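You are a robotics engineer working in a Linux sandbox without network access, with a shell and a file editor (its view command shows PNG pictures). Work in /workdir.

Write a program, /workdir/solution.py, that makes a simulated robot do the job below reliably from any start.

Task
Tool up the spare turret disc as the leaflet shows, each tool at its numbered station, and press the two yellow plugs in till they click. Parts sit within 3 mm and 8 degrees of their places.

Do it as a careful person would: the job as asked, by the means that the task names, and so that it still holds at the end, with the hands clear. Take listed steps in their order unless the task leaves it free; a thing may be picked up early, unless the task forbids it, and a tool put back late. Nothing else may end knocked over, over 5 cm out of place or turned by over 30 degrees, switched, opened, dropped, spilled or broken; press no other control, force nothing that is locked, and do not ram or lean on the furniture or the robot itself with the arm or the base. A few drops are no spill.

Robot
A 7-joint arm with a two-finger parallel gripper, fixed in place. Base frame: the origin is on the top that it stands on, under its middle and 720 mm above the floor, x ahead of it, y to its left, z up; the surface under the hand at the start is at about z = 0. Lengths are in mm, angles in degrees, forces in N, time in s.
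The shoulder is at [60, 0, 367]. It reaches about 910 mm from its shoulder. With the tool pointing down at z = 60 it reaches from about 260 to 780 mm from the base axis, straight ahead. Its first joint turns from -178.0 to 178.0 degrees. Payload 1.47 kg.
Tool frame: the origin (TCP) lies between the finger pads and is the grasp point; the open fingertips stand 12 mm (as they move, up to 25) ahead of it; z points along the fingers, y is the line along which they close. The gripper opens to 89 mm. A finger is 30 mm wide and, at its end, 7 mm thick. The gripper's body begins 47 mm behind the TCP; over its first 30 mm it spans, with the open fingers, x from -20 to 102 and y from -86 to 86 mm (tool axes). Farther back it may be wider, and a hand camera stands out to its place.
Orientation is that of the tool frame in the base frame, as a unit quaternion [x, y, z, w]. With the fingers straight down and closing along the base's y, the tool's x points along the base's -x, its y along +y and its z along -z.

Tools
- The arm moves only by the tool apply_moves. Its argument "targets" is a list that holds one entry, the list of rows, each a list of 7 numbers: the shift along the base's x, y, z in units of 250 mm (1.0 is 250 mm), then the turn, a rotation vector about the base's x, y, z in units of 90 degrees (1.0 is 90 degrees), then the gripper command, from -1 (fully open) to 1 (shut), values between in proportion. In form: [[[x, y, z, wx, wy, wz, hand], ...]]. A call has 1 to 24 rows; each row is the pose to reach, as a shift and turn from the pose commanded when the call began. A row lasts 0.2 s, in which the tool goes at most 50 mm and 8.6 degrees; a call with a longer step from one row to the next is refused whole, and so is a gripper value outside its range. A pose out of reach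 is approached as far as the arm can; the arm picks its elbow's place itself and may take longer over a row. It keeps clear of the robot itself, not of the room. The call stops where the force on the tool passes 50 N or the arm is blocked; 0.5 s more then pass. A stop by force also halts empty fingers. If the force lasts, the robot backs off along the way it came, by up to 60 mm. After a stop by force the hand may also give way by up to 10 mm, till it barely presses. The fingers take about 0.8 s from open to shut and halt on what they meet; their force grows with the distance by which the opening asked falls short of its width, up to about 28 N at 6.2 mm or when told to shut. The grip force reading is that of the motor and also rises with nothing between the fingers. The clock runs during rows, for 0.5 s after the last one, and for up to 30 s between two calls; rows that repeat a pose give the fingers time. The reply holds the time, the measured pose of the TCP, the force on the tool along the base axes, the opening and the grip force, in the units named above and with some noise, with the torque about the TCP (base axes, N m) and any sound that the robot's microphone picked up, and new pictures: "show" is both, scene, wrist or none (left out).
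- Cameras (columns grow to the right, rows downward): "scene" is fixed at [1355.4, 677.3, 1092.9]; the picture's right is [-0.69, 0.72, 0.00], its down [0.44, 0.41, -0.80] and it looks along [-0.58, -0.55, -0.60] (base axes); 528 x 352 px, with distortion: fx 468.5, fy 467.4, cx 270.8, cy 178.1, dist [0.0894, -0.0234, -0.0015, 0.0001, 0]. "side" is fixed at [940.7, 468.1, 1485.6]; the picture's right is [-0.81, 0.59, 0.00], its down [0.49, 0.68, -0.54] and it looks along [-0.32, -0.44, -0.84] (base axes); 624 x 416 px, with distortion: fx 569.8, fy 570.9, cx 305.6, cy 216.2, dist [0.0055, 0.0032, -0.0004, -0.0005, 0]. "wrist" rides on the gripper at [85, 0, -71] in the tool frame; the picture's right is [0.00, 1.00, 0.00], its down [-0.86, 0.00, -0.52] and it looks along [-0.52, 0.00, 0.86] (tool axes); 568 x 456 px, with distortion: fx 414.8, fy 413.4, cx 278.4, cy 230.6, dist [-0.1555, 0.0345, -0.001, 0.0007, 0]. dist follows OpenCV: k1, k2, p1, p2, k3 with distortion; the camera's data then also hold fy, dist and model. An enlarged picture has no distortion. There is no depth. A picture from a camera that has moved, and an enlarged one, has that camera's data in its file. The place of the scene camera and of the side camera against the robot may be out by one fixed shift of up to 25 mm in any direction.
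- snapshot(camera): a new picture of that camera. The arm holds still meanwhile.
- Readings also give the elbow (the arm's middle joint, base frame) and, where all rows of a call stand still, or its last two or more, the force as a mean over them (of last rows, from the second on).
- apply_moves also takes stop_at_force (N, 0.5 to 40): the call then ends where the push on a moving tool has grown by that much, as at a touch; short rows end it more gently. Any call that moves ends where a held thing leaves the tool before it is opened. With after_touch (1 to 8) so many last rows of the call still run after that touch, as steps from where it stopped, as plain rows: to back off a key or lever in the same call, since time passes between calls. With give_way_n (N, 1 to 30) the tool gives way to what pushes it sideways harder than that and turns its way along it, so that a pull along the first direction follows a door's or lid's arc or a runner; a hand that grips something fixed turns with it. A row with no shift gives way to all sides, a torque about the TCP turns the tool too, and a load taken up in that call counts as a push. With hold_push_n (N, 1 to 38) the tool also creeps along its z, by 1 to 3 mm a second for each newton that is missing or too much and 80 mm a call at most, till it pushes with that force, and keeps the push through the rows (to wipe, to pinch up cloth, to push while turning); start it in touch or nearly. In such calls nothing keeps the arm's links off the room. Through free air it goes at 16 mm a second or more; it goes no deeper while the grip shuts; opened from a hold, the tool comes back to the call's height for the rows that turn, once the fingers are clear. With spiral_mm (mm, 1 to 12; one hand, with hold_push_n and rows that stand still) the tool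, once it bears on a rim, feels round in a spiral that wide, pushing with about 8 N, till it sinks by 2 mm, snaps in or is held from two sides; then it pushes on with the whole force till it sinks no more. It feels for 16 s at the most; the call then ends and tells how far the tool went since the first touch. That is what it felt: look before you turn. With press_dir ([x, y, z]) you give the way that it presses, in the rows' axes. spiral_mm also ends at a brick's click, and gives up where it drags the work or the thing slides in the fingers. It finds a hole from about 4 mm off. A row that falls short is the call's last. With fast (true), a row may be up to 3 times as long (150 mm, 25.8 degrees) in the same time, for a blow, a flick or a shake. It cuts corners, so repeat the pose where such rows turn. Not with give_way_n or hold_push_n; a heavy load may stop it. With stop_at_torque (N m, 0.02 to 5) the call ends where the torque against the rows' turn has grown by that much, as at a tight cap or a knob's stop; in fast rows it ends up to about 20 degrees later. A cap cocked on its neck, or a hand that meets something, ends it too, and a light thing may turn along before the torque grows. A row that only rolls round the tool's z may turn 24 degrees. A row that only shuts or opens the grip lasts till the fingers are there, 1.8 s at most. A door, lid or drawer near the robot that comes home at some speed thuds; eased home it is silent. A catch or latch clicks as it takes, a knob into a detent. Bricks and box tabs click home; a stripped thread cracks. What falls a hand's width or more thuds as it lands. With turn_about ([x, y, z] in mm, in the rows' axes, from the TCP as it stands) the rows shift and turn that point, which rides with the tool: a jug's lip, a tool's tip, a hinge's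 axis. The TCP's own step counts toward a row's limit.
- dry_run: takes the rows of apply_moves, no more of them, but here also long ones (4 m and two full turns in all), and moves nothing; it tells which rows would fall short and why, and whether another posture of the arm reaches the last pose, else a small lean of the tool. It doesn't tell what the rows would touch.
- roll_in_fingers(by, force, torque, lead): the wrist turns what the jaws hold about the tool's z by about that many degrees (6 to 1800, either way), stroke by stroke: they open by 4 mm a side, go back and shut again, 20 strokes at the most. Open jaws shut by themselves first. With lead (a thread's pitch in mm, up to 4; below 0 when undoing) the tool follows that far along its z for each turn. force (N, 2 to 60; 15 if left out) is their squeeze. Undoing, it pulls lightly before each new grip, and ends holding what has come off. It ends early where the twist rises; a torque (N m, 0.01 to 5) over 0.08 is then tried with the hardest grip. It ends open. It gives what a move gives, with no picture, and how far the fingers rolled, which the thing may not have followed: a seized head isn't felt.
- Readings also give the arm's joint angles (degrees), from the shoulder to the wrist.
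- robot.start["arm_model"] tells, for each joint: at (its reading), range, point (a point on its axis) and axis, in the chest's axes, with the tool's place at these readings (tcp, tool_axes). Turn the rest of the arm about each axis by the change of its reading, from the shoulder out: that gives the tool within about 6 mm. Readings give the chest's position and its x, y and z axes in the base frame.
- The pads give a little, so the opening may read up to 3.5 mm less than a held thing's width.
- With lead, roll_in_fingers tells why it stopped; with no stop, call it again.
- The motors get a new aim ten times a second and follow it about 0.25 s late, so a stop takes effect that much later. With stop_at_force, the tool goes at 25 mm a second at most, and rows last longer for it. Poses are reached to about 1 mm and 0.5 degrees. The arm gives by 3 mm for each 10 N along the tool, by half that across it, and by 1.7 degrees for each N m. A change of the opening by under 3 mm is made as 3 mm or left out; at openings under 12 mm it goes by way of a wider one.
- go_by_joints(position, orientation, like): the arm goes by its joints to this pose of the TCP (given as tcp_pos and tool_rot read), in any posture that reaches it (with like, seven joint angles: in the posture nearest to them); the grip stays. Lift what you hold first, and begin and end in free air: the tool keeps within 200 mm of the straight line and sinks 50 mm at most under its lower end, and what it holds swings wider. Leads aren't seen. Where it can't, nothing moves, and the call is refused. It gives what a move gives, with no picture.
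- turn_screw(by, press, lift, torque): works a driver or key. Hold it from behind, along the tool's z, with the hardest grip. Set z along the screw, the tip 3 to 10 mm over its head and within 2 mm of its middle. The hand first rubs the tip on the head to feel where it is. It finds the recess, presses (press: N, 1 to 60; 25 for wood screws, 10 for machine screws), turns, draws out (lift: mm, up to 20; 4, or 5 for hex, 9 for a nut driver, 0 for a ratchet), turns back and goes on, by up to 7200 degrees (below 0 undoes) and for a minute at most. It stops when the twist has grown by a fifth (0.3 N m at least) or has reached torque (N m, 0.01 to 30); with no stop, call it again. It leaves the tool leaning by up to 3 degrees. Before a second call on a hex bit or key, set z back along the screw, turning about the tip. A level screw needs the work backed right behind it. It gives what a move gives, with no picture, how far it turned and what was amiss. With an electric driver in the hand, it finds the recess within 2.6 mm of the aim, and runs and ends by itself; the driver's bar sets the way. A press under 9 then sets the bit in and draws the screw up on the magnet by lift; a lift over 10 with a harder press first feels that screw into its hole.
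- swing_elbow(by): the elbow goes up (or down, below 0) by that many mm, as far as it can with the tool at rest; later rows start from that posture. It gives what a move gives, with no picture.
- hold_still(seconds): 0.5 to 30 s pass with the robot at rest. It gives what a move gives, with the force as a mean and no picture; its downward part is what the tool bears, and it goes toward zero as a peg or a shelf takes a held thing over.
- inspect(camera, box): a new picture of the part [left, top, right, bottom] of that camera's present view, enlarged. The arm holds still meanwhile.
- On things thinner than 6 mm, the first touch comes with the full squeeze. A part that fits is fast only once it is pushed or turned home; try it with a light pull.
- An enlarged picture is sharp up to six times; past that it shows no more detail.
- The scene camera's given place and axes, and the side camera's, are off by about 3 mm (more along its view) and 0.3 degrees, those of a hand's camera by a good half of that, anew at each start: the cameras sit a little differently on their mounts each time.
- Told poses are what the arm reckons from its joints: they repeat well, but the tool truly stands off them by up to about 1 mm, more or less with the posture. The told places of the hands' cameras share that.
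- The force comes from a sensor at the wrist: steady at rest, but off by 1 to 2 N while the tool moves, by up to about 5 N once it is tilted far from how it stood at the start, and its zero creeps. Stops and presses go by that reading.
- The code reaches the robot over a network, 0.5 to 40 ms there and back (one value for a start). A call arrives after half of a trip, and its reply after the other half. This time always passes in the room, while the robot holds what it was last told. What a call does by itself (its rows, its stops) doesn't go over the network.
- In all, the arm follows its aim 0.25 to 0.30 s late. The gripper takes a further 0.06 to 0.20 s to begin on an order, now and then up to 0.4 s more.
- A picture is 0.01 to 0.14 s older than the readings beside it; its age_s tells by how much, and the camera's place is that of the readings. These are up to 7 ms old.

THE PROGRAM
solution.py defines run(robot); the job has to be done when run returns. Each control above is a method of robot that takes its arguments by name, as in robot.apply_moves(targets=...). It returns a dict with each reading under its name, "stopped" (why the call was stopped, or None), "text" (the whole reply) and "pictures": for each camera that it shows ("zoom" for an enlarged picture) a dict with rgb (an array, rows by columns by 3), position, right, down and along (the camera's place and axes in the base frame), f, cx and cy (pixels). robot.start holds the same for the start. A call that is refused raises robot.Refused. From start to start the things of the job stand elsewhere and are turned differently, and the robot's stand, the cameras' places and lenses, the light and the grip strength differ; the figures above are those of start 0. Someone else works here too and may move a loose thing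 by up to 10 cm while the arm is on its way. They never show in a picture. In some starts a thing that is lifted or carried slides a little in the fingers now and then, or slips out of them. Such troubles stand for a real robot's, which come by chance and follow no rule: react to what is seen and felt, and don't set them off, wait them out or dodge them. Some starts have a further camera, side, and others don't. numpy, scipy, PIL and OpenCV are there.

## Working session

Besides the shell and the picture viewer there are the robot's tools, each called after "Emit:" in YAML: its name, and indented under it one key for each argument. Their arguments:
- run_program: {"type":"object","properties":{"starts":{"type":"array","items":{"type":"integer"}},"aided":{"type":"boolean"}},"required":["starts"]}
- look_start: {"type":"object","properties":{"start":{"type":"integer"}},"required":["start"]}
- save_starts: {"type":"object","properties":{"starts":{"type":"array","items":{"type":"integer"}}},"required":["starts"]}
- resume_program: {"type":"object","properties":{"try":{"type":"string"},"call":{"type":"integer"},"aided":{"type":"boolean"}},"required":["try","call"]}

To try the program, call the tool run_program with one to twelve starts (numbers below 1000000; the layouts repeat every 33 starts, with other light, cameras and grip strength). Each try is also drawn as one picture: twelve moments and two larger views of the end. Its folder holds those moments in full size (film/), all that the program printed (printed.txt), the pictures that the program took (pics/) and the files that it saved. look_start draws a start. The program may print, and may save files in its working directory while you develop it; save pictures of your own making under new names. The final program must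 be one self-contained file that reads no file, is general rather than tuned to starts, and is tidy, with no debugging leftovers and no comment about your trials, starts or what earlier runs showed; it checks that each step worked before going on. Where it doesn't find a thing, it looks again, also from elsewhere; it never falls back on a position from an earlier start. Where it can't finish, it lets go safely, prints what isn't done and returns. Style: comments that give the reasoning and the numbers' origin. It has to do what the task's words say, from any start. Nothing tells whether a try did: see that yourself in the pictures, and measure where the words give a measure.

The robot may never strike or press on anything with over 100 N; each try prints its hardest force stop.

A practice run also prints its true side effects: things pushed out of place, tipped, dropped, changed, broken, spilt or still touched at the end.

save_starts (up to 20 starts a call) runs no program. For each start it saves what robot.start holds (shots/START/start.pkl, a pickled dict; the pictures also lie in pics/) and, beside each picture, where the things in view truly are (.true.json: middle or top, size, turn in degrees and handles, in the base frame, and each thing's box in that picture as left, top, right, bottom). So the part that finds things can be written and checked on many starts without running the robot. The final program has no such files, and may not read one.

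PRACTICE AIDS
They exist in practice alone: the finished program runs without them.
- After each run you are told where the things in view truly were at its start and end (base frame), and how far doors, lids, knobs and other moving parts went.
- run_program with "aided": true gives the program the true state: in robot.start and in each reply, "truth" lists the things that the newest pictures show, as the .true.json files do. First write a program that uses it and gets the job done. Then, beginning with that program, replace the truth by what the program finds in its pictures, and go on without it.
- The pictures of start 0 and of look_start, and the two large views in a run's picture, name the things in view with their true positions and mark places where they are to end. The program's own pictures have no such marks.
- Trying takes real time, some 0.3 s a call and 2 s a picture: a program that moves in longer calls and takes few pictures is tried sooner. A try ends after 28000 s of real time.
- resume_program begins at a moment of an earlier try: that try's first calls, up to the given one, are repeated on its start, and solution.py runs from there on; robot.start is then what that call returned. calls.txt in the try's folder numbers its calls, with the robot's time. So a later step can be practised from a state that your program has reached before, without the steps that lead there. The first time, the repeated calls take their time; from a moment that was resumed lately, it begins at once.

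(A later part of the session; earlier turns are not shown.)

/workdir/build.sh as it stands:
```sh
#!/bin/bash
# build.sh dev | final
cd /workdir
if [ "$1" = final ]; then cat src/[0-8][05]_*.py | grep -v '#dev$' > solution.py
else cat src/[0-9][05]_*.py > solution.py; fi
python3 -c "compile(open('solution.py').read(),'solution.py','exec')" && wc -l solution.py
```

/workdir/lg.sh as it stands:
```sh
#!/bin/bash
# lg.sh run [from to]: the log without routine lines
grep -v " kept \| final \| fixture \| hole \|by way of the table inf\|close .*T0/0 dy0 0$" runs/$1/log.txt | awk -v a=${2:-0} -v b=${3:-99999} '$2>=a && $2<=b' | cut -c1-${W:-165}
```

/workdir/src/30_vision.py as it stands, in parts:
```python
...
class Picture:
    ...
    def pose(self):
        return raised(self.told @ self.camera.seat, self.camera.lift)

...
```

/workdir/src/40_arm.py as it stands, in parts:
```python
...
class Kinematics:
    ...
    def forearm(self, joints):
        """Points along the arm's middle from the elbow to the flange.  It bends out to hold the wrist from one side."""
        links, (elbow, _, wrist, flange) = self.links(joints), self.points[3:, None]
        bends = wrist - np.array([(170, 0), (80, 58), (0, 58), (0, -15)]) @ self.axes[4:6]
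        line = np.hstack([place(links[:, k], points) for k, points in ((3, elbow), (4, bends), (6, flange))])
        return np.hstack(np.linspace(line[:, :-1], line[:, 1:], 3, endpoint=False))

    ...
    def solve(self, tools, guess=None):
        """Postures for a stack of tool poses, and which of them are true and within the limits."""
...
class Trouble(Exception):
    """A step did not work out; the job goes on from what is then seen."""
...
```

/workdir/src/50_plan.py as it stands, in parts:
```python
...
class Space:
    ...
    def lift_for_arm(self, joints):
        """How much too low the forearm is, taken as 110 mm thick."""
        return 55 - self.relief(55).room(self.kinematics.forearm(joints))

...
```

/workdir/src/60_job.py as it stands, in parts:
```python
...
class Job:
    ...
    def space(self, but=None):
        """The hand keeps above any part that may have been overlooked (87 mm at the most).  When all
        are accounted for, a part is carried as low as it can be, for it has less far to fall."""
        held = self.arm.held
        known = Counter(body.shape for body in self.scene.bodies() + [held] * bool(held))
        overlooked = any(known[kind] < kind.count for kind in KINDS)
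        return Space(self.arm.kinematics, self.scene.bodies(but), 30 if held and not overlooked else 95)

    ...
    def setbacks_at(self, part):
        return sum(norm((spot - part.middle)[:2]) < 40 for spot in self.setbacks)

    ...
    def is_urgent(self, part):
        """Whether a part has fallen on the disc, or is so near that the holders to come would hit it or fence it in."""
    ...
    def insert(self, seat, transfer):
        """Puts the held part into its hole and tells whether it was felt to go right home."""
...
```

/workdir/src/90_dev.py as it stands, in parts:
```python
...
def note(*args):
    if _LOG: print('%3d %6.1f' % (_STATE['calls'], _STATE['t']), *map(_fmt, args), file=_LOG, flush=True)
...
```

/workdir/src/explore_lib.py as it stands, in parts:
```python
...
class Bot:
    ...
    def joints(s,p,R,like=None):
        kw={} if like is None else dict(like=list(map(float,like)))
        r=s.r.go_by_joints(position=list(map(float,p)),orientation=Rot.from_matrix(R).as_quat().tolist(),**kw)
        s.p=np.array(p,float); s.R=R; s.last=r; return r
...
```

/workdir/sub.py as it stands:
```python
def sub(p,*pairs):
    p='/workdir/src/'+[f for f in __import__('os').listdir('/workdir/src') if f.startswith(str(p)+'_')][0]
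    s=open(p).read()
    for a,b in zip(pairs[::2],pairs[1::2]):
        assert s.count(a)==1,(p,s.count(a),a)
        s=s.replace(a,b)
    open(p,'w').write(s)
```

Emit:
run_program:
  starts: [59,99,92,69,128,55]
  aided: true

```text
start 59: the program ran to its end; ended at 898 s after 571 calls; force stops 0; side effects: none; picture: runs/043_start59/film.png
truly, at the start (base frame, mm): round tool holder middle [520.0, -7.0, 32.0], turned -137.0 degrees; brass reducing sleeve middle [302.0, -25.0, 19.0], turned -64.0 degrees; spot drill middle [57.0, -236.0, 45.0], turned 180.0 degrees; round tool holder middle [683.0, -96.0, 32.0], turned 138.0 degrees; brass reducing sleeve middle [264.0, -412.0, 19.0], turned -25.0 degrees; twist drill middle [169.0, -236.0, 66.0], turned 180.0 degrees; round tool holder middle [543.0, -438.0, 32.0], turned -161.0 degrees; brass reducing sleeve middle [146.0, -332.0, 19.0], turned 121.0 degrees; countersink middle [137.0, -424.0, 44.0], turned -41.0 degrees; round tool holder middle [693.0, -376.0, 32.0], turned 6.0 degrees; thread tap middle [113.0, -236.0, 56.0], turned 180.0 degrees; square turning holder middle [527.0, -331.0, 33.0], turned -27.0 degrees; square turning holder middle [805.0, -75.0, 18.0], turned -38.0 degrees; yellow blanking plug middle [668.0, -240.0, 39.0], turned 180.0 degrees; yellow blanking plug middle [734.0, -240.0, 39.0], turned 180.0 degrees
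truly, at the end (base frame, mm): round tool holder middle [440.0, -230.0, 52.0], turned -6.0 degrees; brass reducing sleeve middle [441.0, -231.0, 77.0], turned -96.0 degrees; spot drill middle [350.0, -140.0, 96.0], turned -97.0 degrees; round tool holder middle [350.0, -320.0, 52.0], turned 108.0 degrees; brass reducing sleeve middle [350.0, -140.0, 77.0], turned 14.0 degrees; twist drill middle [260.0, -230.0, 117.0], turned -152.0 degrees; round tool holder middle [260.0, -230.0, 52.0], turned -45.0 degrees; brass reducing sleeve middle [260.0, -230.0, 77.0], turned -179.0 degrees; countersink middle [350.0, -320.0, 100.0], turned -14.0 degrees; round tool holder middle [350.0, -140.0, 52.0], turned 6.0 degrees; brass reducing sleeve middle [350.0, -320.0, 77.0], turned 141.0 degrees; thread tap middle [441.0, -231.0, 107.0], turned -84.0 degrees; square turning holder middle [276.0, -156.0, 53.0], turned 135.0 degrees; square turning holder middle [424.0, -305.0, 53.0], turned -45.0 degrees; yellow blanking plug middle [286.0, -294.0, 53.0], turned 162.0 degrees; yellow blanking plug middle [414.0, -167.0, 53.0], turned 175.0 degrees
round holder at station 5: the round holder slipped out of the fingers
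sleeve at station 1: the fingers did not get hold of the sleeve
The disc is tooled up.

start 99: the program ran to its end; ended at 681 s after 436 calls; force stops 0; side effects: none; picture: runs/043_start99/film.png
truly, at the start (base frame, mm): round tool holder middle [432.0, -191.0, 35.0], turned -13.0 degrees; brass reducing sleeve middle [294.0, -125.0, 19.0], turned 72.0 degrees; spot drill middle [7.0, -286.0, 45.0], turned 180.0 degrees; round tool holder middle [432.0, -53.0, 32.0], turned 12.0 degrees; brass reducing sleeve middle [-109.0, -479.0, 19.0], turned 75.0 degrees; twist drill middle [119.0, -286.0, 66.0], turned 180.0 degrees; round tool holder middle [754.0, -137.0, 32.0], turned 8.0 degrees; brass reducing sleeve middle [-154.0, -392.0, 19.0], turned -99.0 degrees; countersink middle [12.0, -401.0, 44.0], turned 73.0 degrees; round tool holder middle [397.0, -495.0, 32.0], turned -135.0 degrees; brass reducing sleeve middle [235.0, -453.0, 19.0], turned 148.0 degrees; thread tap middle [63.0, -286.0, 56.0], turned 180.0 degrees; square turning holder middle [676.0, -399.0, 33.0], turned -19.0 degrees; square turning holder middle [567.0, -336.0, 33.0], turned 87.0 degrees; yellow blanking plug middle [618.0, -290.0, 39.0], turned 180.0 degrees; yellow blanking plug middle [684.0, -290.0, 39.0], turned 180.0 degrees
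truly, at the end (base frame, mm): round tool holder middle [210.0, -280.0, 52.0], turned -87.0 degrees; brass reducing sleeve middle [210.0, -279.0, 77.0], turned 93.0 degrees; spot drill middle [299.0, -190.0, 96.0], turned -90.0 degrees; round tool holder middle [300.0, -370.0, 52.0], turned -4.0 degrees; brass reducing sleeve middle [299.0, -190.0, 77.0], turned 139.0 degrees; twist drill middle [210.0, -279.0, 117.0], turned -160.0 degrees; round tool holder middle [390.0, -280.0, 52.0], turned -36.0 degrees; brass reducing sleeve middle [390.0, -281.0, 77.0], turned -24.0 degrees; countersink middle [299.0, -370.0, 100.0], turned 106.0 degrees; round tool holder middle [300.0, -190.0, 52.0], turned -105.0 degrees; brass reducing sleeve middle [300.0, -370.0, 77.0], turned 168.0 degrees; thread tap middle [390.0, -280.0, 107.0], turned -90.0 degrees; square turning holder middle [225.0, -206.0, 53.0], turned 135.0 degrees; square turning holder middle [374.0, -355.0, 53.0], turned -45.0 degrees; yellow blanking plug middle [364.0, -216.0, 53.0], turned 173.0 degrees; yellow blanking plug middle [236.0, -344.0, 53.0], turned 143.0 degrees
The disc is tooled up.

start 92: the program ran to its end; ended at 790 s after 527 calls; force stops 0; side effects: none; picture: runs/043_start92/film.png
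truly, at the start (base frame, mm): round tool holder middle [520.0, -6.0, 32.0], turned -137.0 degrees; brass reducing sleeve middle [302.0, -25.0, 19.0], turned -64.0 degrees; spot drill middle [57.0, -236.0, 45.0], turned -180.0 degrees; round tool holder middle [683.0, -96.0, 32.0], turned 138.0 degrees; brass reducing sleeve middle [264.0, -412.0, 19.0], turned -25.0 degrees; twist drill middle [169.0, -236.0, 66.0], turned -180.0 degrees; round tool holder middle [543.0, -438.0, 32.0], turned -161.0 degrees; brass reducing sleeve middle [146.0, -332.0, 19.0], turned 121.0 degrees; countersink middle [138.0, -424.0, 44.0], turned -41.0 degrees; round tool holder middle [693.0, -375.0, 32.0], turned 6.0 degrees; brass reducing sleeve middle [-57.0, -302.0, 19.0], turned 80.0 degrees; thread tap middle [113.0, -236.0, 56.0], turned 180.0 degrees; square turning holder middle [527.0, -331.0, 33.0], turned -27.0 degrees; square turning holder middle [805.0, -75.0, 18.0], turned -38.0 degrees; yellow blanking plug middle [668.0, -240.0, 39.0], turned -180.0 degrees; yellow blanking plug middle [734.0, -240.0, 39.0], turned -180.0 degrees
truly, at the end (base frame, mm): round tool holder middle [260.0, -230.0, 52.0], turned 108.0 degrees; brass reducing sleeve middle [350.0, -320.0, 77.0], turned -113.0 degrees; spot drill middle [350.0, -140.0, 96.0], turned -92.0 degrees; round tool holder middle [350.0, -320.0, 52.0], turned -173.0 degrees; brass reducing sleeve middle [259.0, -230.0, 77.0], turned -35.0 degrees; twist drill middle [259.0, -230.0, 117.0], turned -164.0 degrees; round tool holder middle [350.0, -140.0, 52.0], turned -147.0 degrees; brass reducing sleeve middle [349.0, -140.0, 77.0], turned 163.0 degrees; countersink middle [350.0, -320.0, 100.0],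 turned -10.0 degrees; round tool holder middle [440.0, -230.0, 52.0], turned 41.0 degrees; brass reducing sleeve middle [440.0, -231.0, 77.0], turned 161.0 degrees; thread tap middle [440.0, -231.0, 107.0], turned -88.0 degrees; square turning holder middle [276.0, -156.0, 53.0], turned 134.0 degrees; square turning holder middle [424.0, -304.0, 53.0], turned -45.0 degrees; yellow blanking plug middle [286.0, -294.0, 53.0], turned 151.0 degrees; yellow blanking plug middle [414.0, -166.0, 53.0], turned 170.0 degrees
square holder at station 6: the square holder slipped out of the fingers
sleeve at station 3: the sleeve slipped out of the fingers
The disc is tooled up.

start 69: the program ran to its end; ended at 1396 s after 771 calls; force stops 0; side effects: none; picture: runs/043_start69/film.png
truly, at the start (base frame, mm): round tool holder middle [463.0, -406.0, 32.0], turned 103.0 degrees; brass reducing sleeve middle [-139.0, -377.0, 19.0], turned 30.0 degrees; spot drill middle [-93.0, -286.0, 45.0], turned 180.0 degrees; round tool holder middle [358.0, -448.0, 32.0], turned 156.0 degrees; brass reducing sleeve middle [36.0, -353.0, 19.0], turned -119.0 degrees; twist drill middle [19.0, -286.0, 66.0], turned 180.0 degrees; round tool holder middle [450.0, -67.0, 32.0], turned -163.0 degrees; brass reducing sleeve middle [-253.0, -224.0, 19.0], turned -162.0 degrees; countersink middle [-115.0, -452.0, 44.0], turned -107.0 degrees; round tool holder middle [284.0, -99.0, 32.0], turned -156.0 degrees; brass reducing sleeve middle [-149.0, -214.0, 25.0], turned 180.0 degrees; thread tap middle [-37.0, -286.0, 56.0], turned 180.0 degrees; square turning holder middle [635.0, -110.0, 33.0], turned -23.0 degrees; square turning holder middle [227.0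, -124.0, 33.0], turned -90.0 degrees; yellow blanking plug middle [518.0, -290.0, 39.0], turned 180.0 degrees; yellow blanking plug middle [584.0, -290.0, 39.0], turned 180.0 degrees
truly, at the end (base frame, mm): round tool holder middle [200.0, -370.0, 52.0], turned 55.0 degrees; brass reducing sleeve middle [199.0, -189.0, 77.0], turned 91.0 degrees; spot drill middle [199.0, -189.0, 96.0], turned -124.0 degrees; round tool holder middle [200.0, -190.0, 52.0], turned -120.0 degrees; brass reducing sleeve middle [36.0, -353.0, 19.0], turned -119.0 degrees; twist drill middle [19.0, -286.0, 66.0], turned 180.0 degrees; round tool holder middle [290.0, -280.0, 52.0], turned -60.0 degrees; brass reducing sleeve middle [200.0, -369.0, 77.0], turned -92.0 degrees; countersink middle [200.0, -369.0, 100.0], turned -68.0 degrees; round tool holder middle [-368.0, -161.0, 20.0], turned 0.0 degrees; brass reducing sleeve middle [290.0, -280.0, 77.0], turned -94.0 degrees; thread tap middle [290.0, -279.0, 107.0], turned -93.0 degrees; square turning holder middle [126.0, -206.0, 53.0], turned 135.0 degrees; square turning holder middle [274.0, -354.0, 53.0], turned -45.0 degrees; yellow blanking plug middle [136.0, -344.0, 53.0], turned 136.0 degrees; yellow blanking plug middle [264.0, -216.0, 53.0], turned 163.0 degrees
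square holder at station 6: the forearm is in the way of taking the square holder
square holder at station 6: the forearm is in the way of taking the square holder
square holder at station 6: the fingers did not get hold of the square holder
round holder at station 3: the forearm is in the way of taking the round holder
round holder at station 3: the forearm is in the way of taking the round holder
round holder at station 3: the forearm is in the way of taking the round holder
round holder at station 3: the forearm is in the way of taking the round holder
round holder at station 3: the forearm is in the way of taking the round holder
round holder at station 3: the forearm is in the way of taking the round holder
round holder at station 3: the forearm is in the way of taking the round holder
round holder at station 3: the forearm is in the way of taking the round holder
Not done: round holder at station 3, sleeve at station 3, twist drill at station 3

start 128: the program ran to its end; ended at 709 s after 459 calls; force stops 0; side effects: none; picture: runs/043_start128/film.png
truly, at the start (base frame, mm): round tool holder middle [779.0, -179.0, 32.0], turned 69.0 degrees; brass reducing sleeve middle [325.0, -81.0, 19.0], turned 46.0 degrees; spot drill middle [7.0, -286.0, 45.0], turned 180.0 degrees; round tool holder middle [494.0, 15.0, 32.0], turned 19.0 degrees; brass reducing sleeve middle [115.0, -407.0, 19.0], turned -39.0 degrees; twist drill middle [119.0, -286.0, 66.0], turned 180.0 degrees; round tool holder middle [404.0, -70.0, 32.0], turned -36.0 degrees; round tool holder middle [658.0, -446.0, 32.0], turned -85.0 degrees; brass reducing sleeve middle [-57.0, -505.0, 19.0], turned -167.0 degrees; thread tap middle [63.0, -286.0, 56.0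], turned 180.0 degrees; square turning holder middle [363.0, -477.0, 33.0], turned -111.0 degrees; square turning holder middle [674.0, -80.0, 33.0], turned -53.0 degrees; yellow blanking plug middle [618.0, -290.0, 39.0], turned 180.0 degrees; yellow blanking plug middle [684.0, -290.0, 39.0], turned 180.0 degrees
truly, at the end (base frame, mm): round tool holder middle [300.0, -190.0, 52.0], turned 47.0 degrees; brass reducing sleeve middle [210.0, -280.0, 77.0], turned 1.0 degrees; spot drill middle [300.0, -190.0, 96.0], turned -96.0 degrees; round tool holder middle [390.0, -280.0, 52.0], turned -39.0 degrees; brass reducing sleeve middle [300.0, -370.0, 77.0], turned -19.0 degrees; twist drill middle [209.0, -280.0, 117.0], turned -163.0 degrees; round tool holder middle [300.0, -370.0, 52.0], turned -54.0 degrees; brass reducing sleeve middle [300.0, -191.0, 77.0], turned -11.0 degrees; countersink middle [299.0, -369.0, 100.0], turned -27.0 degrees; round tool holder middle [210.0, -280.0, 52.0], turned 100.0 degrees; brass reducing sleeve middle [390.0, -280.0, 77.0], turned -108.0 degrees; thread tap middle [390.0, -280.0, 107.0], turned -94.0 degrees; square turning holder middle [226.0, -206.0, 53.0], turned 135.0 degrees; square turning holder middle [374.0, -355.0, 53.0], turned -45.0 degrees; yellow blanking plug middle [236.0, -344.0, 53.0], turned 145.0 degrees; yellow blanking plug middle [364.0, -217.0, 53.0], turned 173.0 degrees
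The disc is tooled up.

start 55: the program ran to its end; ended at 718 s after 468 calls; force stops 0; side effects: none; picture: runs/043_start55/film.png
truly, at the start (base frame, mm): round tool holder middle [555.0, -330.0, 32.0], turned 118.0 degrees; brass reducing sleeve middle [154.0, -87.0, 19.0], turned -67.0 degrees; spot drill middle [7.0, -236.0, 45.0], turned 180.0 degrees; round tool holder middle [592.0, -95.0, 32.0], turned 172.0 degrees; brass reducing sleeve middle [63.0, -164.0, 25.0], turned 180.0 degrees; twist drill middle [119.0, -236.0, 66.0], turned 180.0 degrees; round tool holder middle [321.0, 12.0, 32.0], turned 146.0 degrees; brass reducing sleeve middle [107.0, -323.0, 19.0], turned -151.0 degrees; countersink middle [-90.0, -336.0, 44.0], turned -134.0 degrees; round tool holder middle [666.0, -299.0, 32.0], turned -45.0 degrees; brass reducing sleeve middle [49.0, -344.0, 19.0], turned 80.0 degrees; thread tap middle [63.0, -236.0, 56.0], turned 180.0 degrees; square turning holder middle [564.0, -415.0, 33.0], turned 9.0 degrees; square turning holder middle [530.0, -10.0, 33.0], turned -76.0 degrees; yellow blanking plug middle [618.0, -240.0, 39.0], turned 180.0 degrees; yellow blanking plug middle [684.0, -240.0, 39.0], turned 180.0 degrees
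truly, at the end (base frame, mm): round tool holder middle [390.0, -230.0, 52.0], turned 94.0 degrees; brass reducing sleeve middle [300.0, -319.0, 77.0], turned -128.0 degrees; spot drill middle [299.0, -140.0, 96.0], turned -97.0 degrees; round tool holder middle [210.0, -230.0, 52.0], turned -169.0 degrees; brass reducing sleeve middle [210.0, -230.0, 77.0], turned -152.0 degrees; twist drill middle [210.0, -229.0, 117.0], turned -164.0 degrees; round tool holder middle [300.0, -320.0, 52.0], turned 116.0 degrees; brass reducing sleeve middle [299.0, -140.0, 77.0], turned -111.0 degrees; countersink middle [300.0, -319.0, 100.0], turned -79.0 degrees; round tool holder middle [300.0, -140.0, 52.0], turned 15.0 degrees; brass reducing sleeve middle [390.0, -230.0, 77.0], turned 143.0 degrees; thread tap middle [390.0, -230.0, 107.0], turned -78.0 degrees; square turning holder middle [226.0, -156.0, 53.0], turned 135.0 degrees; square turning holder middle [374.0, -304.0, 53.0], turned -45.0 degrees; yellow blanking plug middle [236.0, -294.0, 53.0], turned 132.0 degrees; yellow blanking plug middle [364.0, -166.0, 53.0], turned 173.0 degrees
plug at station 4: the plug slipped out of the fingers
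The disc is tooled up.
```

```bash
cd /workdir; W=250 ./lg.sh 043_start69 130 420 | grep -v "held\|aim\|left\|after\|hover" | head -90
```

```text
 71  130.4     close plug [ 584 -290   39] e[0.3 0.6 0.0] T0/0 dy0 (1023.42 0.94 0.82)
 71  130.4 direct 1.59
 71  130.4 grasp 18 [3.3 -0.0 46.0] lean 7.50 7.50 gap 36.00 36.00 short 0.00 [-29 51 -0 84 -0 53 -1] [-46 9 -0 157 -0 22 -1]
 73  135.0 forearm -139.97 [-1 -8 1 0 -0 8 0]
 77  140.4 gap 17.70 [-0.2 0.0 0.8]
 92  163.1   .. heard: snap
 92  163.1 pressed -0.11 1
 95  165.7 ==== square holder at station 2
100  173.0     close square holder [ 635 -110   33] e[0.7 0.6 -0.8] T0/0 dy0 (4091.09 0.81 0.63)
100  173.0 direct 1.82
100  173.0 grasp 36 [-0.3 0.0 58.6] lean 15.00 15.00 gap 54.00 54.00 short 3.20 [-5 39 -5 117 -3 9 -162] [-67 3 -1 165 -13 27 -11]
102  179.0 forearm -108.91 [-3 -12 3 2 -4 10 2]
106  185.0 gap 35.90 [0.0 -0.0 0.1]
116  201.8 wiggle 3 4.00
125  211.6     close square holder [ 126 -206   53] e[-0.6 1.7 -0.5] T0/0 dy-0 0
125  211.6 ==== square holder at station 6
129  216.7     close square holder [ 227 -124   33] e[0.5 0.5 0.2] T0/0 dy-0 (3779.07 0.86 0.64)
129  216.7 direct 1.32
129  216.7 grasp 36 [12.3 0.0 58.6] lean 15.00 15.00 gap 54.00 54.00 short 3.20 [-43 6 6 169 41 17 13] [-56 26 -1 127 -4 42 -9]
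131  223.8 TROUBLE the forearm is in the way of taking the square holder
132  225.4 ==== square holder at station 6
137  229.1     close square holder [ 227 -124   33] e[-0.1 0.6 -0.4] T0/0 dy-0 (3609.53 0.82 0.56)
137  229.1 direct 1.12
137  229.1 grasp 36 [16.3 -0.0 64.5] lean 15.00 15.00 gap 54.00 54.00 short 0.00 [-42 5 4 170 37 19 15] [-56 26 -1 126 -4 43 -9]
139  236.3 TROUBLE the forearm is in the way of taking the square holder
140  237.8 ==== square holder at station 6
145  241.7     close square holder [ 227 -124   33] e[0.2 0.3 -0.2] T0/0 dy-1 (3512.75 0.79 0.57)
145  241.7 direct 1.97
145  241.7 grasp 36 [3.3 0.0 57.6] lean 22.50 22.50 gap 46.00 54.00 short 5.06 [-48 9 6 166 39 26 11] [-56 29 -1 122 -5 52 -8]
147  248.9 forearm -8.41 [6 -24 -11 3 -19 19 17]
152  258.1 gap 0.00 [-0.3 0.0 0.5]
153  259.4 TROUBLE the fingers did not get hold of the square holder
154  260.9 ==== square holder at station 6
155  262.4 higher 14.06 [1.0 1.0] 0.00
164  274.0     close square holder [199 -55  18] e[0.4 0.3 -0.4] T89/90 dy0 (4192.74 0.88 0.69)
164  274.0 direct 4.40
164  274.0 grasp 42 [2.0 -34.7 66.7] lean 44.63 45.00 gap 52.15 60.00 short 0.00 [37 19 -9 164 -38 41 -1] [-90 35 10 118 34 62 -151]
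166  279.5 forearm -33.94 [-9 -25 12 5 9 18 -11]
171  289.0 gap 42.90 [0.6 0.0 0.2]
182  305.6 ==== round holder at station 5
187  312.8     close round holder [ 463 -406   32] e[0.6 0.8 0.0] T0/0 dy0 (2702.78 0.75 0.78)
187  312.8 direct 0.70
187  312.8 grasp 40 [2.0 -0.0 58.3] lean 0.00 0.00 gap 58.00 58.00 short 0.14 [-45 43 0 102 0 35 -3] [-69 19 0 144 0 18 21]
189  316.8 forearm -121.33 [2 -10 -2 1 2 9 -1]
193  322.4 gap 39.50 [0.7 0.0 -0.3]
204  337.7 ==== round holder at station 1
209  343.3     close round holder [ 358 -448   32] e[1.1 0.4 0.2] T180/180 dy0 (2692.94 0.82 0.89)
209  343.3 direct inf
209  343.3 by way of the table 2.24 4.86
209  343.3 grasp 40 [11.0 0.0 34.4] lean 52.50 37.50 gap 58.00 58.00 short 0.00 [-24 61 -17 88 -36 63 140] [-108 55 6 88 15 71 23]
210  349.3 higher 31.66 [1.0 1.0] 0.00
212  354.7 forearm -60.72 [-3 -12 5 5 -5 7 -1]
216  360.1 gap 39.50 [-0.3 -0.0 -0.2]
224  373.8 ==== round holder at station 1
225  374.8 higher 15.05 [1.0 1.0] 0.00
230  381.0     close round holder [450 -67  32] e[0.2 1.2 0.1] T179/180 dy0 (2698.57 0.81 0.87)
230  381.0 direct inf
230  381.0 by way of the table 2.38 4.94
230  381.0 grasp 40 [11.0 0.0 34.4] lean 52.50 37.50 gap 58.00 58.00 short 0.00 [20 51 -11 106 -28 68 157] [-2 52 -0 92 -1 73 -1]
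231  389.9 higher 29.60 [1.0 1.0] 0.00
233  395.7 forearm -101.89 [-1 -12 2 5 -2 7 -2]
237  401.1 gap 39.50 [-0.1 -0.0 0.2]
246  416.1 ==== round holder at station 1
247  417.1 higher 14.25 [1.0 1.0] 0.00
```

```bash
cd /workdir && grep -h " forearm " runs/043*/log.txt | grep -v TROUBLE | sort -k4 -n -r | head -12; grep -h " higher " runs/043*/log.txt | awk '{print ($NF>=10)}' | sort | uniq -c;  grep -h " higher " runs/043*/log.txt | awk '$NF>=10' | head -40; grep -c refused runs/043*/log.txt
```

```text
349  548.1 forearm 13.58 [2 -25 -2 1 -1 24 0]
421  651.7 forearm 6.69 [-0 -24 -4 0 -14 24 11]
480  723.2 forearm 6.34 [-1 -24 -2 0 -13 23 10]
525  831.5 forearm 5.81 [-1 -24 -3 0 -15 23 12]
 38   81.5 forearm 4.87 [-17 -28 23 4 17 22 -15]
178  291.6 forearm -4.58 [0 -26 -0 2 -0 24 -0]
147  248.9 forearm -8.41 [6 -24 -11 3 -19 19 17]
211  342.3 forearm -12.73 [2 -13 0 9 0 2 -6]
454  687.8 forearm -17.06 [2 -24 -5 0 -9 23 7]
394  613.6 forearm -17.85 [0 -23 -1 0 -3 23 3]
498  794.9 forearm -18.45 [0 -24 -2 0 -7 24 5]
166  279.5 forearm -33.94 [-9 -25 12 5 9 18 -11]
     44 0
     25 1
 36   77.7 higher 12.43 [1.0 1.0] 12.11
268  464.7 higher 98.24 [1.0 1.0] 19.12
274  474.9 higher 59.59 [1.0 1.0] 20.36
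330  563.4 higher 160.46 [1.0 0.0] 160.46
337  585.3 higher 91.05 [1.0 1.0] 60.15
342  592.6 higher 178.47 [1.0 1.0] 89.11
349  610.6 higher 138.07 [1.0 0.0] 138.07
356  631.5 higher 93.11 [1.0 1.0] 60.16
361  638.6 higher 183.48 [1.0 1.0] 95.66
368  656.4 higher 153.87 [1.0 0.0] 153.87
375  678.6 higher 122.10 [1.0 1.0] 64.12
380  685.6 higher 154.75 [1.0 1.0] 76.67
387  703.7 higher 138.47 [1.0 0.0] 138.47
394  726.5 higher 83.57 [1.0 1.0] 65.36
399  733.8 higher 180.38 [1.0 1.0] 95.71
406  754.9 higher 153.53 [1.0 0.0] 153.53
413  777.2 higher 122.09 [1.0 1.0] 62.91
646 1165.0 higher 161.57 [1.0 0.0] 161.57
653 1186.0 higher 91.35 [1.0 1.0] 63.40
658 1193.2 higher 177.74 [1.0 1.0] 97.61
665 1211.5 higher 153.86 [1.0 0.0] 153.86
672 1233.5 higher 114.74 [1.0 1.0] 72.56
677 1240.4 higher 168.48 [1.0 1.0] 91.27
684 1259.7 higher 153.73 [1.0 0.0] 153.73
690 1280.1 higher 127.10 [0.0 1.0] 127.10
runs/043_start128/log.txt:0
runs/043_start55/log.txt:0
runs/043_start59/log.txt:1
runs/043_start69/log.txt:0
runs/043_start92/log.txt:0
runs/043_start99/log.txt:0
```

```bash
cd /workdir && awk '$1>=145 && $1<=154' runs/043_start69/moves.txt | cut -c1-250;  awk '$1>=145 && $1<=154' runs/043_start69/log.txt | cut -c1-200; W=220 ./lg.sh 043_start69 416 615 | grep -v " held\| aim\|after" | head -70
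```

```text
146  247.4 1 [0.0 0.0 0.0] [0.0 0.0 0.0]  -> [294.4, -134.6, 148.9] [0.1, 0.0, -0.2] 45.5 [-33 -7 6 156 -5 44 -13]
147  248.9 joints [-43 -16 -4 169 20 45 27] [-42 -16 -5 169 20 45 27] [-0.4 0.0 -0.2] 
149  250.1 1 [0.4 0.5 -14.8] [0.1 -0.0 -0.2] {'stop_at_force': 7} -> [227.4, -110.5, 122.6] [0.1, 0.1, -0.1] 45.5 [-41 -12 -5 169 22 41 25]
150  253.4 14 [-0.1 0.0 -32.4] [0.0 -0.0 -0.1] {'stop_at_force': 7} -> [227.3, -110.3, 90.1] [0.2, 0.1, -0.1] 45.5 [-38 -2 -6 168 31 33 18]
151  256.7 14 [-0.0 -0.1 -32.4] [-0.0 -0.0 0.1] {'stop_at_force': 7} -> [227.9, -110.9, 58.1] [0.2, -0.1, -0.1] 45.5 [-38 9 -3 166 42 27 9]
152  258.1 1 [0.0 0.0 0.0] [0.0 0.0 0.0]  -> [227.6, -110.7, 58.1] [0.2, 0.0, -0.2] 0.0 [-38 9 -3 166 42 27 9]
153  259.4 1 [0.0 0.0 0.0] [0.0 0.0 0.0]  -> [227.6, -110.7, 58.0] [0.3, 0.0, -0.2] 46.0 [-38 9 -3 166 42 27 9]
154  260.9 5 [0.0 0.0 50.0] [0.0 0.0 0.0]  -> [227.2, -110.7, 108.0] [0.3, 0.0, -0.4] 46.0 [-39 -7 -6 169 26 37 23]
145  241.7 kept 22 close pics [42, 43]
145  241.7     close square holder [ 227 -124   33] e[0.2 0.3 -0.2] T0/0 dy-1 (3512.75 0.79 0.57)
145  241.7 direct 1.97
145  241.7 grasp 36 [3.3 0.0 57.6] lean 22.50 22.50 gap 46.00 54.00 short 5.06 [-48 9 6 166 39 26 11] [-56 29 -1 122 -5 52 -8]
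147  248.9 forearm -8.41 [6 -24 -11 3 -19 19 17]
148  248.9 kept 23 hover pics [44]
148  248.9 hover [-0.1 0.5 0.0] 0.73 0.90 2018.19 square[227.0, -124.0, 33.0] y-90 T0
152  258.1 gap 0.00 [-0.3 0.0 0.5]
153  259.4 TROUBLE the fingers did not get hold of the square holder
154  260.9 ==== square holder at station 6
246  416.1 ==== round holder at station 1
247  417.1 higher 14.25 [1.0 1.0] 0.00
252  421.8     close round holder [284 -99  32] e[0.5 0.8 -0.1] T179/180 dy0 (3043.76 0.87 0.88)
252  421.8 direct inf
252  421.8 by way of the table 2.34 5.44
252  421.8 grasp 40 [-8.5 0.0 32.9] lean 37.50 52.50 gap 58.00 58.00 short 0.00 [-19 31 -2 137 -4 49 -3] [-130 55 -13 98 -30 68 151]
254  438.9 forearm -135.61 [-1 -15 1 3 -0 12 -1]
255  438.9 hover [-0.8 -0.2 0.0] 0.75 0.82 1790.29 round [284.0, -99.0, 32.0] y-156 T180
258  445.0 gap 39.50 [-0.2 -0.0 -0.6]
267  463.2 ==== round holder at station 1
268  464.7 higher 98.24 [1.0 1.0] 19.12
273  472.7     close round holder [  18 -478   20] e[0.4 0.5 -0.3] T89/90 dy0 (3200.54 0.85 0.76)
273  472.7 direct 2.60
273  472.7 grasp 40 [11.0 0.0 57.6] lean 36.72 52.50 gap 58.00 58.00 short 3.31 [-34 54 -41 142 12 -18 65] [-18 26 -7 142 -32 61 -11]
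274  474.9 higher 59.59 [1.0 1.0] 20.36
276  479.4 forearm -57.23 [9 -13 -25 -1 -77 11 60]
277  479.4 hover [-0.1 -0.2 0.0] 0.72 0.94 1804.36 round [18.0, -478.0, 20.0] y135 T90
280  485.0 gap 39.50 [-0.1 -0.0 -0.4]
290  500.2 left 0.15 round [200.0, -190.0, 92.0] y-120 T1
298  507.4 claimed round holder at station 1
298  507.4 ==== round holder at station 7
302  518.9     close round holder [500 -17  20] e[0.1 0.5 0.3] T90/90 dy0 (3282.58 0.85 0.71)
302  518.9 direct 2.87
302  518.9 grasp 40 [10.7 0.0 55.0] lean 30.17 60.00 gap 58.00 58.00 short 4.40 [-4 40 1 153 -2 -43 -2] [-10 28 -9 148 -90 56 -6]
303  520.5 higher 11.96 [1.0 1.0] 5.98
305  523.6 forearm -120.01 [-1 -21 1 7 -1 13 1]
306  523.6 hover [0.3 -0.3 0.0] 0.67 0.89 1837.69 round [500.0, -17.0, 20.0] y-90 T90
309  529.6 gap 39.50 [0.9 -0.0 0.5]
318  544.0 left 1.74 round [290.0, -279.0, 92.0] y-60 T1
326  551.8 claimed round holder at station 7
326  551.8 ==== round holder at station 3
330  563.4     close round holder [-368 -161   20] e[0.5 0.5 -0.4] T89/90 dy0 (3353.46 0.86 0.88)
330  563.4 direct 3.01
330  563.4 grasp 40 [10.9 0.0 60.0] lean 44.62 45.00 gap 58.00 58.00 short 2.02 [158 42 24 126 62 33 -151] [-85 32 1 123 4 70 3]
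330  563.4 higher 160.46 [1.0 0.0] 160.46
335  582.1 TROUBLE the forearm is in the way of taking the round holder
336  583.6 ==== round holder at station 3
337  585.3 higher 91.05 [1.0 1.0] 60.15
342  592.6 higher 178.47 [1.0 1.0] 89.11
349  610.6     close round holder [-368 -161   20] e[0.4 -0.2 0.7] T89/90 dy0 (3362.35 0.85 0.76)
349  610.6 direct 3.04
349  610.6 grasp 40 [10.9 0.0 60.0] lean 44.96 45.00 gap 58.00 58.00 short 2.02 [158 42 24 126 62 34 -151] [-85 32 1 123 4 70 3]
349  610.6 higher 138.07 [1.0 0.0] 138.07
```

```bash
cd /workdir && awk '$1>=216 && $1<=224 || $1>=237 && $1<=246 || $1>=258 && $1<=268' runs/043_start69/moves.txt | cut -c1-200;  awk '$1>=258 && $1<=268' runs/043_start69/log.txt | cut -c1-200; grep -n "round holder \[" runs/043_start69/log.txt | cut -c1-120 | head -20
```

```text
216  360.1 1 [0.0 0.0 0.0] [0.0 0.0 0.0]  -> [367.8, -442.0, 29.9] [0.7, -0.6, 0.4] 39.5 [-28 60 -13 88 -40 64 142]
217  361.4 4 [0.0 0.0 35.0] [-0.0 -0.0 -0.0]  -> [367.6, -442.4, 64.9] [0.1, 0.1, -3.2] 39.5 [-27 55 -14 91 -40 66 140]
218  362.4 2 [0.0 0.0 24.7] [0.0 0.0 0.0]  -> [367.8, -442.0, 89.2] [0.0, 0.0, -3.1] 39.5 [-28 52 -13 92 -41 67 139]
219  366.3 17 [-346.2 -36.4 6.1] [54.9 -71.3 11.9]  -> [20.7, -478.8, 95.9] [-0.1, 0.0, -3.1] 39.5 [-109 46 7 91 14 76 25]
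221  369.0 2 [0.6 0.1 -53.4] [0.2 -0.4 0.1] {'stop_at_force': 8} -> [22.1, -478.1, 41.8] [0.2, 0.0, -2.9] 39.5 [-108 54 6 88 15 72 23]
222  371.1 8 [0.0 0.0 -17.2] [-0.0 0.0 -0.0] {'stop_at_force': 4} -> [21.9, -478.1, 30.9] [0.1, -0.2, -2.7] 39.5 [-109 55 7 88 14 71 23] stopped in row 8: the force on the tool changed by as much as w
223  372.2 1 [0.0 0.0 0.0] [0.0 0.0 0.0]  -> [21.9, -478.1, 30.9] [0.0, -0.2, -0.1] 58.5 [-109 55 7 88 14 71 23]
224  373.8 5 [0.0 0.0 75.0] [0.0 0.0 0.0]  -> [21.7, -478.2, 105.9] [0.0, 0.0, 0.1] 58.5 [-109 46 7 90 15 77 25]
237  401.1 1 [0.0 0.0 0.0] [0.0 0.0 0.0]  -> [456.0, -57.0, 29.9] [0.0, 0.0, 0.1] 39.5 [17 50 -8 105 -30 69 158]
238  402.4 4 [0.0 0.0 35.0] [-0.0 -0.0 0.0]  -> [455.9, -56.8, 64.5] [0.0, 0.1, -3.2] 39.5 [17 45 -8 108 -29 72 156]
239  403.4 2 [0.0 0.0 22.2] [0.0 -0.0 -0.0]  -> [456.5, -56.8, 87.0] [0.2, 0.2, -3.1] 39.5 [18 42 -8 109 -29 74 155]
240  406.1 11 [13.9 19.6 6.1] [56.9 38.6 41.2]  -> [470.3, -37.5, 92.9] [0.2, 0.0, -3.4] 39.5 [-5 43 9 100 -22 80 74]
241  408.6 10 [27.5 17.5 2.8] [51.9 8.1 39.5]  -> [498.2, -20.0, 96.0] [0.2, -0.2, -3.5] 39.5 [-21 47 24 93 -16 82 10]
243  411.3 2 [-0.1 0.1 -53.1] [-0.1 0.1 0.2] {'stop_at_force': 8} -> [497.6, -19.6, 41.9] [0.2, 0.0, -3.4] 39.5 [-21 54 23 92 -19 77 11]
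244  413.4 8 [0.0 0.0 -17.1] [0.0 -0.0 -0.0] {'stop_at_force': 4} -> [497.4, -19.9, 31.2] [0.1, 0.1, -3.1] 39.5 [-20 55 23 91 -20 76 11] stopped in row 8: the force on the tool changed by as much as w
245  414.5 1 [0.0 0.0 0.0] [0.0 0.0 0.0]  -> [497.5, -19.9, 31.2] [0.1, 0.1, -0.3] 58.5 [-20 55 23 91 -20 76 11]
246  416.1 5 [0.0 0.0 75.0] [0.0 -0.0 -0.0]  -> [497.3, -19.7, 106.6] [0.3, 0.1, -0.6] 58.5 [-22 46 24 94 -16 82 10]
258  445.0 1 [0.0 0.0 0.0] [0.0 0.0 0.0]  -> [291.6, -101.0, 30.3] [0.2, -0.1, -0.3] 39.5 [-20 31 -1 137 -5 49 -2]
259  446.4 4 [0.0 0.0 35.0] [-0.0 -0.0 0.0]  -> [291.9, -101.0, 65.6] [0.3, 0.0, -3.6] 39.5 [-20 24 -1 139 -4 54 -3]
260  447.3 2 [0.0 0.0 30.5] [-0.0 -0.0 0.0]  -> [291.8, -101.0, 96.1] [0.1, 0.0, -3.6] 39.5 [-19 18 -1 140 -4 59 -3]
261  451.2 17 [-262.2 -245.8 38.4] [-51.9 38.7 -104.8]  -> [30.4, -346.1, 133.9] [0.3, 0.1, -3.5] 39.5 [-44 32 -40 122 -3 69 60]
262  455.3 17 [-390.4 187.6 -40.8] [-14.9 69.3 -93.0]  -> [-360.3, -158.0, 93.7] [0.1, -0.2, -3.4] 39.5 [-90 72 -61 104 19 68 113]
264  458.7 2 [0.3 -0.3 -54.1] [-0.7 -0.1 -0.1] {'stop_at_force': 8} -> [-360.4, -159.0, 39.1] [0.1, -0.1, -3.5] 39.5 [-93 77 -56 100 22 65 116]
265  460.8 8 [0.0 0.0 -17.3] [0.0 -0.0 0.0] {'stop_at_force': 4} -> [-360.3, -159.3, 27.9] [0.1, -0.1, -3.3] 39.5 [-93 79 -56 99 22 65 116] stopped in row 8: the force on the tool changed by as much a
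266  461.7 1 [0.0 0.0 0.0] [0.0 0.0 0.0]  -> [-360.3, -159.1, 28.1] [0.3, -0.1, -0.4] 58.5 [-93 78 -56 100 23 64 116]
267  463.2 5 [0.0 0.0 75.0] [0.0 0.0 0.0]  -> [-360.0, -159.2, 102.6] [0.2, 0.0, -0.4] 58.5 [-89 71 -62 105 19 68 112]
268  464.7 4 [0.0 0.0 98.2] [0.0 0.0 0.0]  -> [-359.9, -159.1, 201.0] [0.1, 0.0, -0.4] 88.9 [-84 63 -71 106 13 75 108]
258  445.0 gap 39.50 [-0.2 -0.0 -0.6]
263  455.3 kept 43 held pics [70]
263  455.3 held (0.79 (0.94 1816.02)) choice 0 1.00 moved [-0.0 -0.1 0.4] 0.83 ERR [0.7 0.7 0.5] T89/90
267  463.2 ==== round holder at station 1
268  464.7 higher 98.24 [1.0 1.0] 19.12
134:187  312.8     close round holder [ 463 -406   32] e[0.6 0.8 0.0] T0/0 dy0 (2702.78 0.75 0.78)
153:209  343.3     close round holder [ 358 -448   32] e[1.1 0.4 0.2] T180/180 dy0 (2692.94 0.82 0.89)
167:230  381.0     close round holder [450 -67  32] e[0.2 1.2 0.1] T179/180 dy0 (2698.57 0.81 0.87)
181:252  421.8     close round holder [284 -99  32] e[0.5 0.8 -0.1] T179/180 dy0 (3043.76 0.87 0.88)
194:273  472.7     close round holder [  18 -478   20] e[0.4 0.5 -0.3] T89/90 dy0 (3200.54 0.85 0.76)
214:298  507.4     close round holder [ 200 -190   52] e[0.3 0.7 -0.0] T0/0 dy0 0
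217:302  518.9     close round holder [500 -17  20] e[0.1 0.5 0.3] T90/90 dy0 (3282.58 0.85 0.71)
237:326  551.8     close round holder [ 290 -280   52] e[0.2 0.7 -0.0] T0/0 dy0 0
240:330  563.4     close round holder [-368 -161   20] e[0.5 0.5 -0.4] T89/90 dy0 (3353.46 0.86 0.88)
249:349  610.6     close round holder [-368 -161   20] e[0.4 -0.2 0.7] T89/90 dy0 (3362.35 0.85 0.76)
258:368  656.4     close round holder [-368 -161   20] e[0.3 0.0 0.6] T89/90 dy0 (3432.62 0.87 0.84)
267:387  703.7     close round holder [-368 -161   20] e[0.4 -0.1 1.1] T90/90 dy0 (3423.60 0.88 0.85)
276:406  754.9     close round holder [-368 -161   20] e[0.5 -0.1 0.8] T89/90 dy0 (3443.58 0.87 0.84)
318:514  965.1     close round holder [ 200 -370   52] e[0.2 0.7 -0.0] T0/0 dy0 0
342:539 1001.4     close round holder [ 200 -190   52] e[0.3 0.7 -0.0] T0/0 dy0 0
364:565 1039.1     close round holder [ 290 -280   52] e[0.2 0.7 -0.0] T0/0 dy0 0
409:613 1113.1     close round holder [ 200 -190   52] e[0.3 0.7 -0.0] T0/0 dy0 0
446:646 1165.0     close round holder [-368 -161   20] e[0.5 0.4 0.2] T89/90 dy0 (3542.68 0.90 0.87)
455:665 1211.5     close round holder [-368 -161   20] e[0.4 -0.1 0.9] T90/90 dy0 (3427.69 0.87 0.85)
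464:684 1259.7     close round holder [-368 -161   20] e[0.5 -0.0 0.5] T89/90 dy0 (3417.98 0.87 0.85)
```

```bash
cd /workdir && cat > /tmp/e.py <<'E'
import sys; sys.path.insert(0,'/workdir')
from sub import sub
sub(40,'''        # Well inside the joints' ranges; the elbow stays bent (it is straight at 23 degrees), the
        # upper arm leans back only a little, and the hand stays off the forearm.
''','''        # Well inside the joints' ranges; the arm stops short of the mast (at 133 degrees), the elbow stays bent
        # (it is straight at 23), the upper arm leans back only a little, and the hand stays off the forearm.
''','''np.array([170, 100, 90''','''np.array([110, 100, 90''',
'''    def solve(self, tools, guess=None):
        """Postures for a stack of tool poses, and which of them are true and within the limits."""
''','''    def solve(self, tools, guess=None, untwist=True):
        """Postures for a stack of tool poses, and which of them are true and within the limits.

        With `untwist` the spare freedom goes to keeping the two twisting joints near their middles.
        """
''','''            # The spare freedom goes to keeping the two twisting joints near their middles.
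''','','''* (step < 16)''','''* (untwist and step < 16)''')
sub(60,'''        if self.space().lift_for_arm(arm.joints[None]) + 80 > 15:
            raise Trouble(f"the forearm is in the way of taking the {name}")
        note("forearm", self.space().lift_for_arm(arm.joints[None])[0] + 80, arm.joints - reach.joints) #dev
''','''        below, _ = arm.kinematics.solve(reach.tool[None], arm.joints, untwist=False)
        note("forearm", self.space().lift_for_arm(below)[0], below[0], below[0] - reach.joints) #dev
        if self.space().lift_for_arm(below) > 15:
            raise Trouble(f"the forearm would touch something at the {name}")
''','''            return 3 * self.setbacks_at(part) + (part.pose[2, 2] < 0.9) + crowd + doubt - 7 * self.is_urgent(part)
''','''            # One that stands on its head comes last, for it has to be laid down before it can be taken right.
            return 3 * self.setbacks_at(part) - 1.5 * part.pose[2, 2] + crowd + doubt - 7 * self.is_urgent(part)
''')
E
python3 /tmp/e.py && ./build.sh dev && awk 'length>120 && !/#dev$/' src/[1-6]*.py
grep -h "grasp" runs/0[234]*/log.txt | grep -o "\[1[0-9][0-9] [-0-9 ]*\]" | head; grep -h " joints " runs/0[34]*/moves.txt | grep -o "joints \[1[0-9][0-9] [-0-9 ]*\]" | sort | uniq -c | head -20; W=200 ./lg.sh 043_start59 0 1000 | grep -A12 "TROUBLE the fingers" | head -30
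```

```text
2349 solution.py
[151 44 22 122 51 38 -148]
[158 41 23 127 63 34 -152]
[158 42 24 126 62 33 -151]
[158 42 24 126 62 34 -151]
[154 46 23 123 62 41 -155]
[158 42 23 126 61 34 -151]
[155 46 23 123 63 41 -156]
[157 42 24 126 61 33 -151]
[155 46 23 123 63 41 -156]
[154 46 23 123 62 41 -156]
391  644.7 TROUBLE the fingers did not get hold of the sleeve
392  646.3 ==== sleeve at station 1
393  647.3 higher 20.65 [1.0 1.0] 0.00
398  652.4     close sleeve [ 264 -412   19] e[1.1 -2.1 -0.0] T0/0 dy0 (1541.85 0.91 0.60)
398  652.4 direct 2.26
398  652.4 grasp 28 [0.0 0.0 46.5] lean 0.00 0.00 gap 46.00 46.00 short 8.77 [-64 31 0 129 0 20 3] [-26 2 0 159 0 19 4]
400  657.5 forearm -125.52 [1 -13 -1 2 -0 11 0]
401  657.5 hover [-0.5 0.4 0.0] 0.57 0.93 806.17 brass [264.0, -412.0, 19.0] y-25 T0
404  663.2 gap 27.20 [-0.4 -0.0 0.5]
407  667.1 held (0.65 (0.91 806.77)) choice 0 1.00 moved [0.1 -0.1 0.2] 0.62 ERR [0.9 -1.0 -0.7] T0/0
409  668.6 held (0.64 (0.89 725.80)) choice 0 1.00 moved [0.2 -0.1 0.2] 0.16 ERR [0.7 -1.5 -0.8] T0/0
410  669.7 aim [-0.6 -0.8] short 8.66 
411  672.5 left 5.61 brass [352.0, -140.0, 114.0] y11 T0 round [350.0, -140.0, 52.0] y6 T0
```

```bash
cd /workdir && W=200 ./lg.sh 043_start59 625 646; grep -n "refused" -B3 -A3 runs/043_start59/log.txt | cut -c1-200; grep -h "sleeve \[" runs/043_start59/log.txt | cut -c1-110 | head -20
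```

```text
380  625.9 claimed sleeve at station 5
380  625.9 ==== sleeve at station 1
384  631.7     close sleeve [ 146 -332   19] e[0.9 -2.2 0.7] T0/0 dy0 (1529.58 0.89 0.50)
384  631.7 direct 2.36
384  631.7 grasp 28 [0.0 0.0 46.5] lean 0.00 0.00 gap 46.00 46.00 short 8.77 [-75 20 0 153 0 7 -2] [-26 2 0 159 0 19 4]
386  637.7 forearm -80.62 [15 -18 -15 2 1 17 -0]
387  637.7 hover [-0.1 0.4 0.0] 0.55 0.89 807.49 brass [146.0, -332.0, 19.0] y121 T0
390  643.4 gap 0.00 [-0.1 0.0 0.2]
391  644.7 TROUBLE the fingers did not get hold of the sleeve
214-286  461.8 claimed round holder at station 7
215-286  461.8     close round holder [ 440 -230   52] e[2.3 -1.4 -0.0] T0/0 dy0 0
216-286  461.8 ==== round holder at station 3
217:286  461.8 refused [-79 -38 -0 124 0 78 -0]
218-310  497.7 kept 47 search pics [73, 74, 75, 76, 77, 78, 79, 80, 81, 82, 83, 84]
219-310  497.7     search sleeve [302 -25  19] e[0.6 -0.3 0.5] T180/0 dy0 (3128.20 0.75 0.46)
220-310  497.7     search spot drill [  57 -236   45] e[2.8 -1.8 -6.0] T4/0 dy0 (419.66 0.57 0.45)
310  497.7     search sleeve [302 -25  19] e[0.6 -0.3 0.5] T180/0 dy0 (3128.20 0.75 0.46)
310  497.7     search sleeve [ 264 -412   19] e[3.2 -3.2 0.0] T0/0 dy0 (3215.54 0.81 0.51)
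359  595.8     close sleeve [ -58 -302   19] e[0.1 -1.8 -0.4] T0/0 dy0 (1538.94 0.90 0.55)
380  625.9     close sleeve [ 350 -320   77] e[2.1 -1.3 0.0] T0/0 dy0 0
384  631.7     close sleeve [ 146 -332   19] e[0.9 -2.2 0.7] T0/0 dy0 (1529.58 0.89 0.50)
398  652.4     close sleeve [ 264 -412   19] e[1.1 -2.1 -0.0] T0/0 dy0 (1541.85 0.91 0.60)
419  679.2     close sleeve [ 350 -140   77] e[2.4 -1.3 0.0] T0/0 dy0 0
423  685.4     close sleeve [302 -25  19] e[1.9 -0.6 -1.3] T0/0 dy0 (1548.80 0.87 0.63)
444  712.5     close sleeve [ 440 -230   77] e[2.3 -1.4 0.0] T0/0 dy0 0
448  720.4     close sleeve [ 188 -395   19] e[0.6 -2.8 0.3] T0/0 dy0 (1539.20 0.91 0.62)
470  748.7     close sleeve [ 260 -230   77] e[2.3 -1.2 0.0] T0/0 dy0 0
519  822.2     close sleeve [ 350 -140   77] e[2.4 -1.3 0.0] T0/0 dy0 0
```

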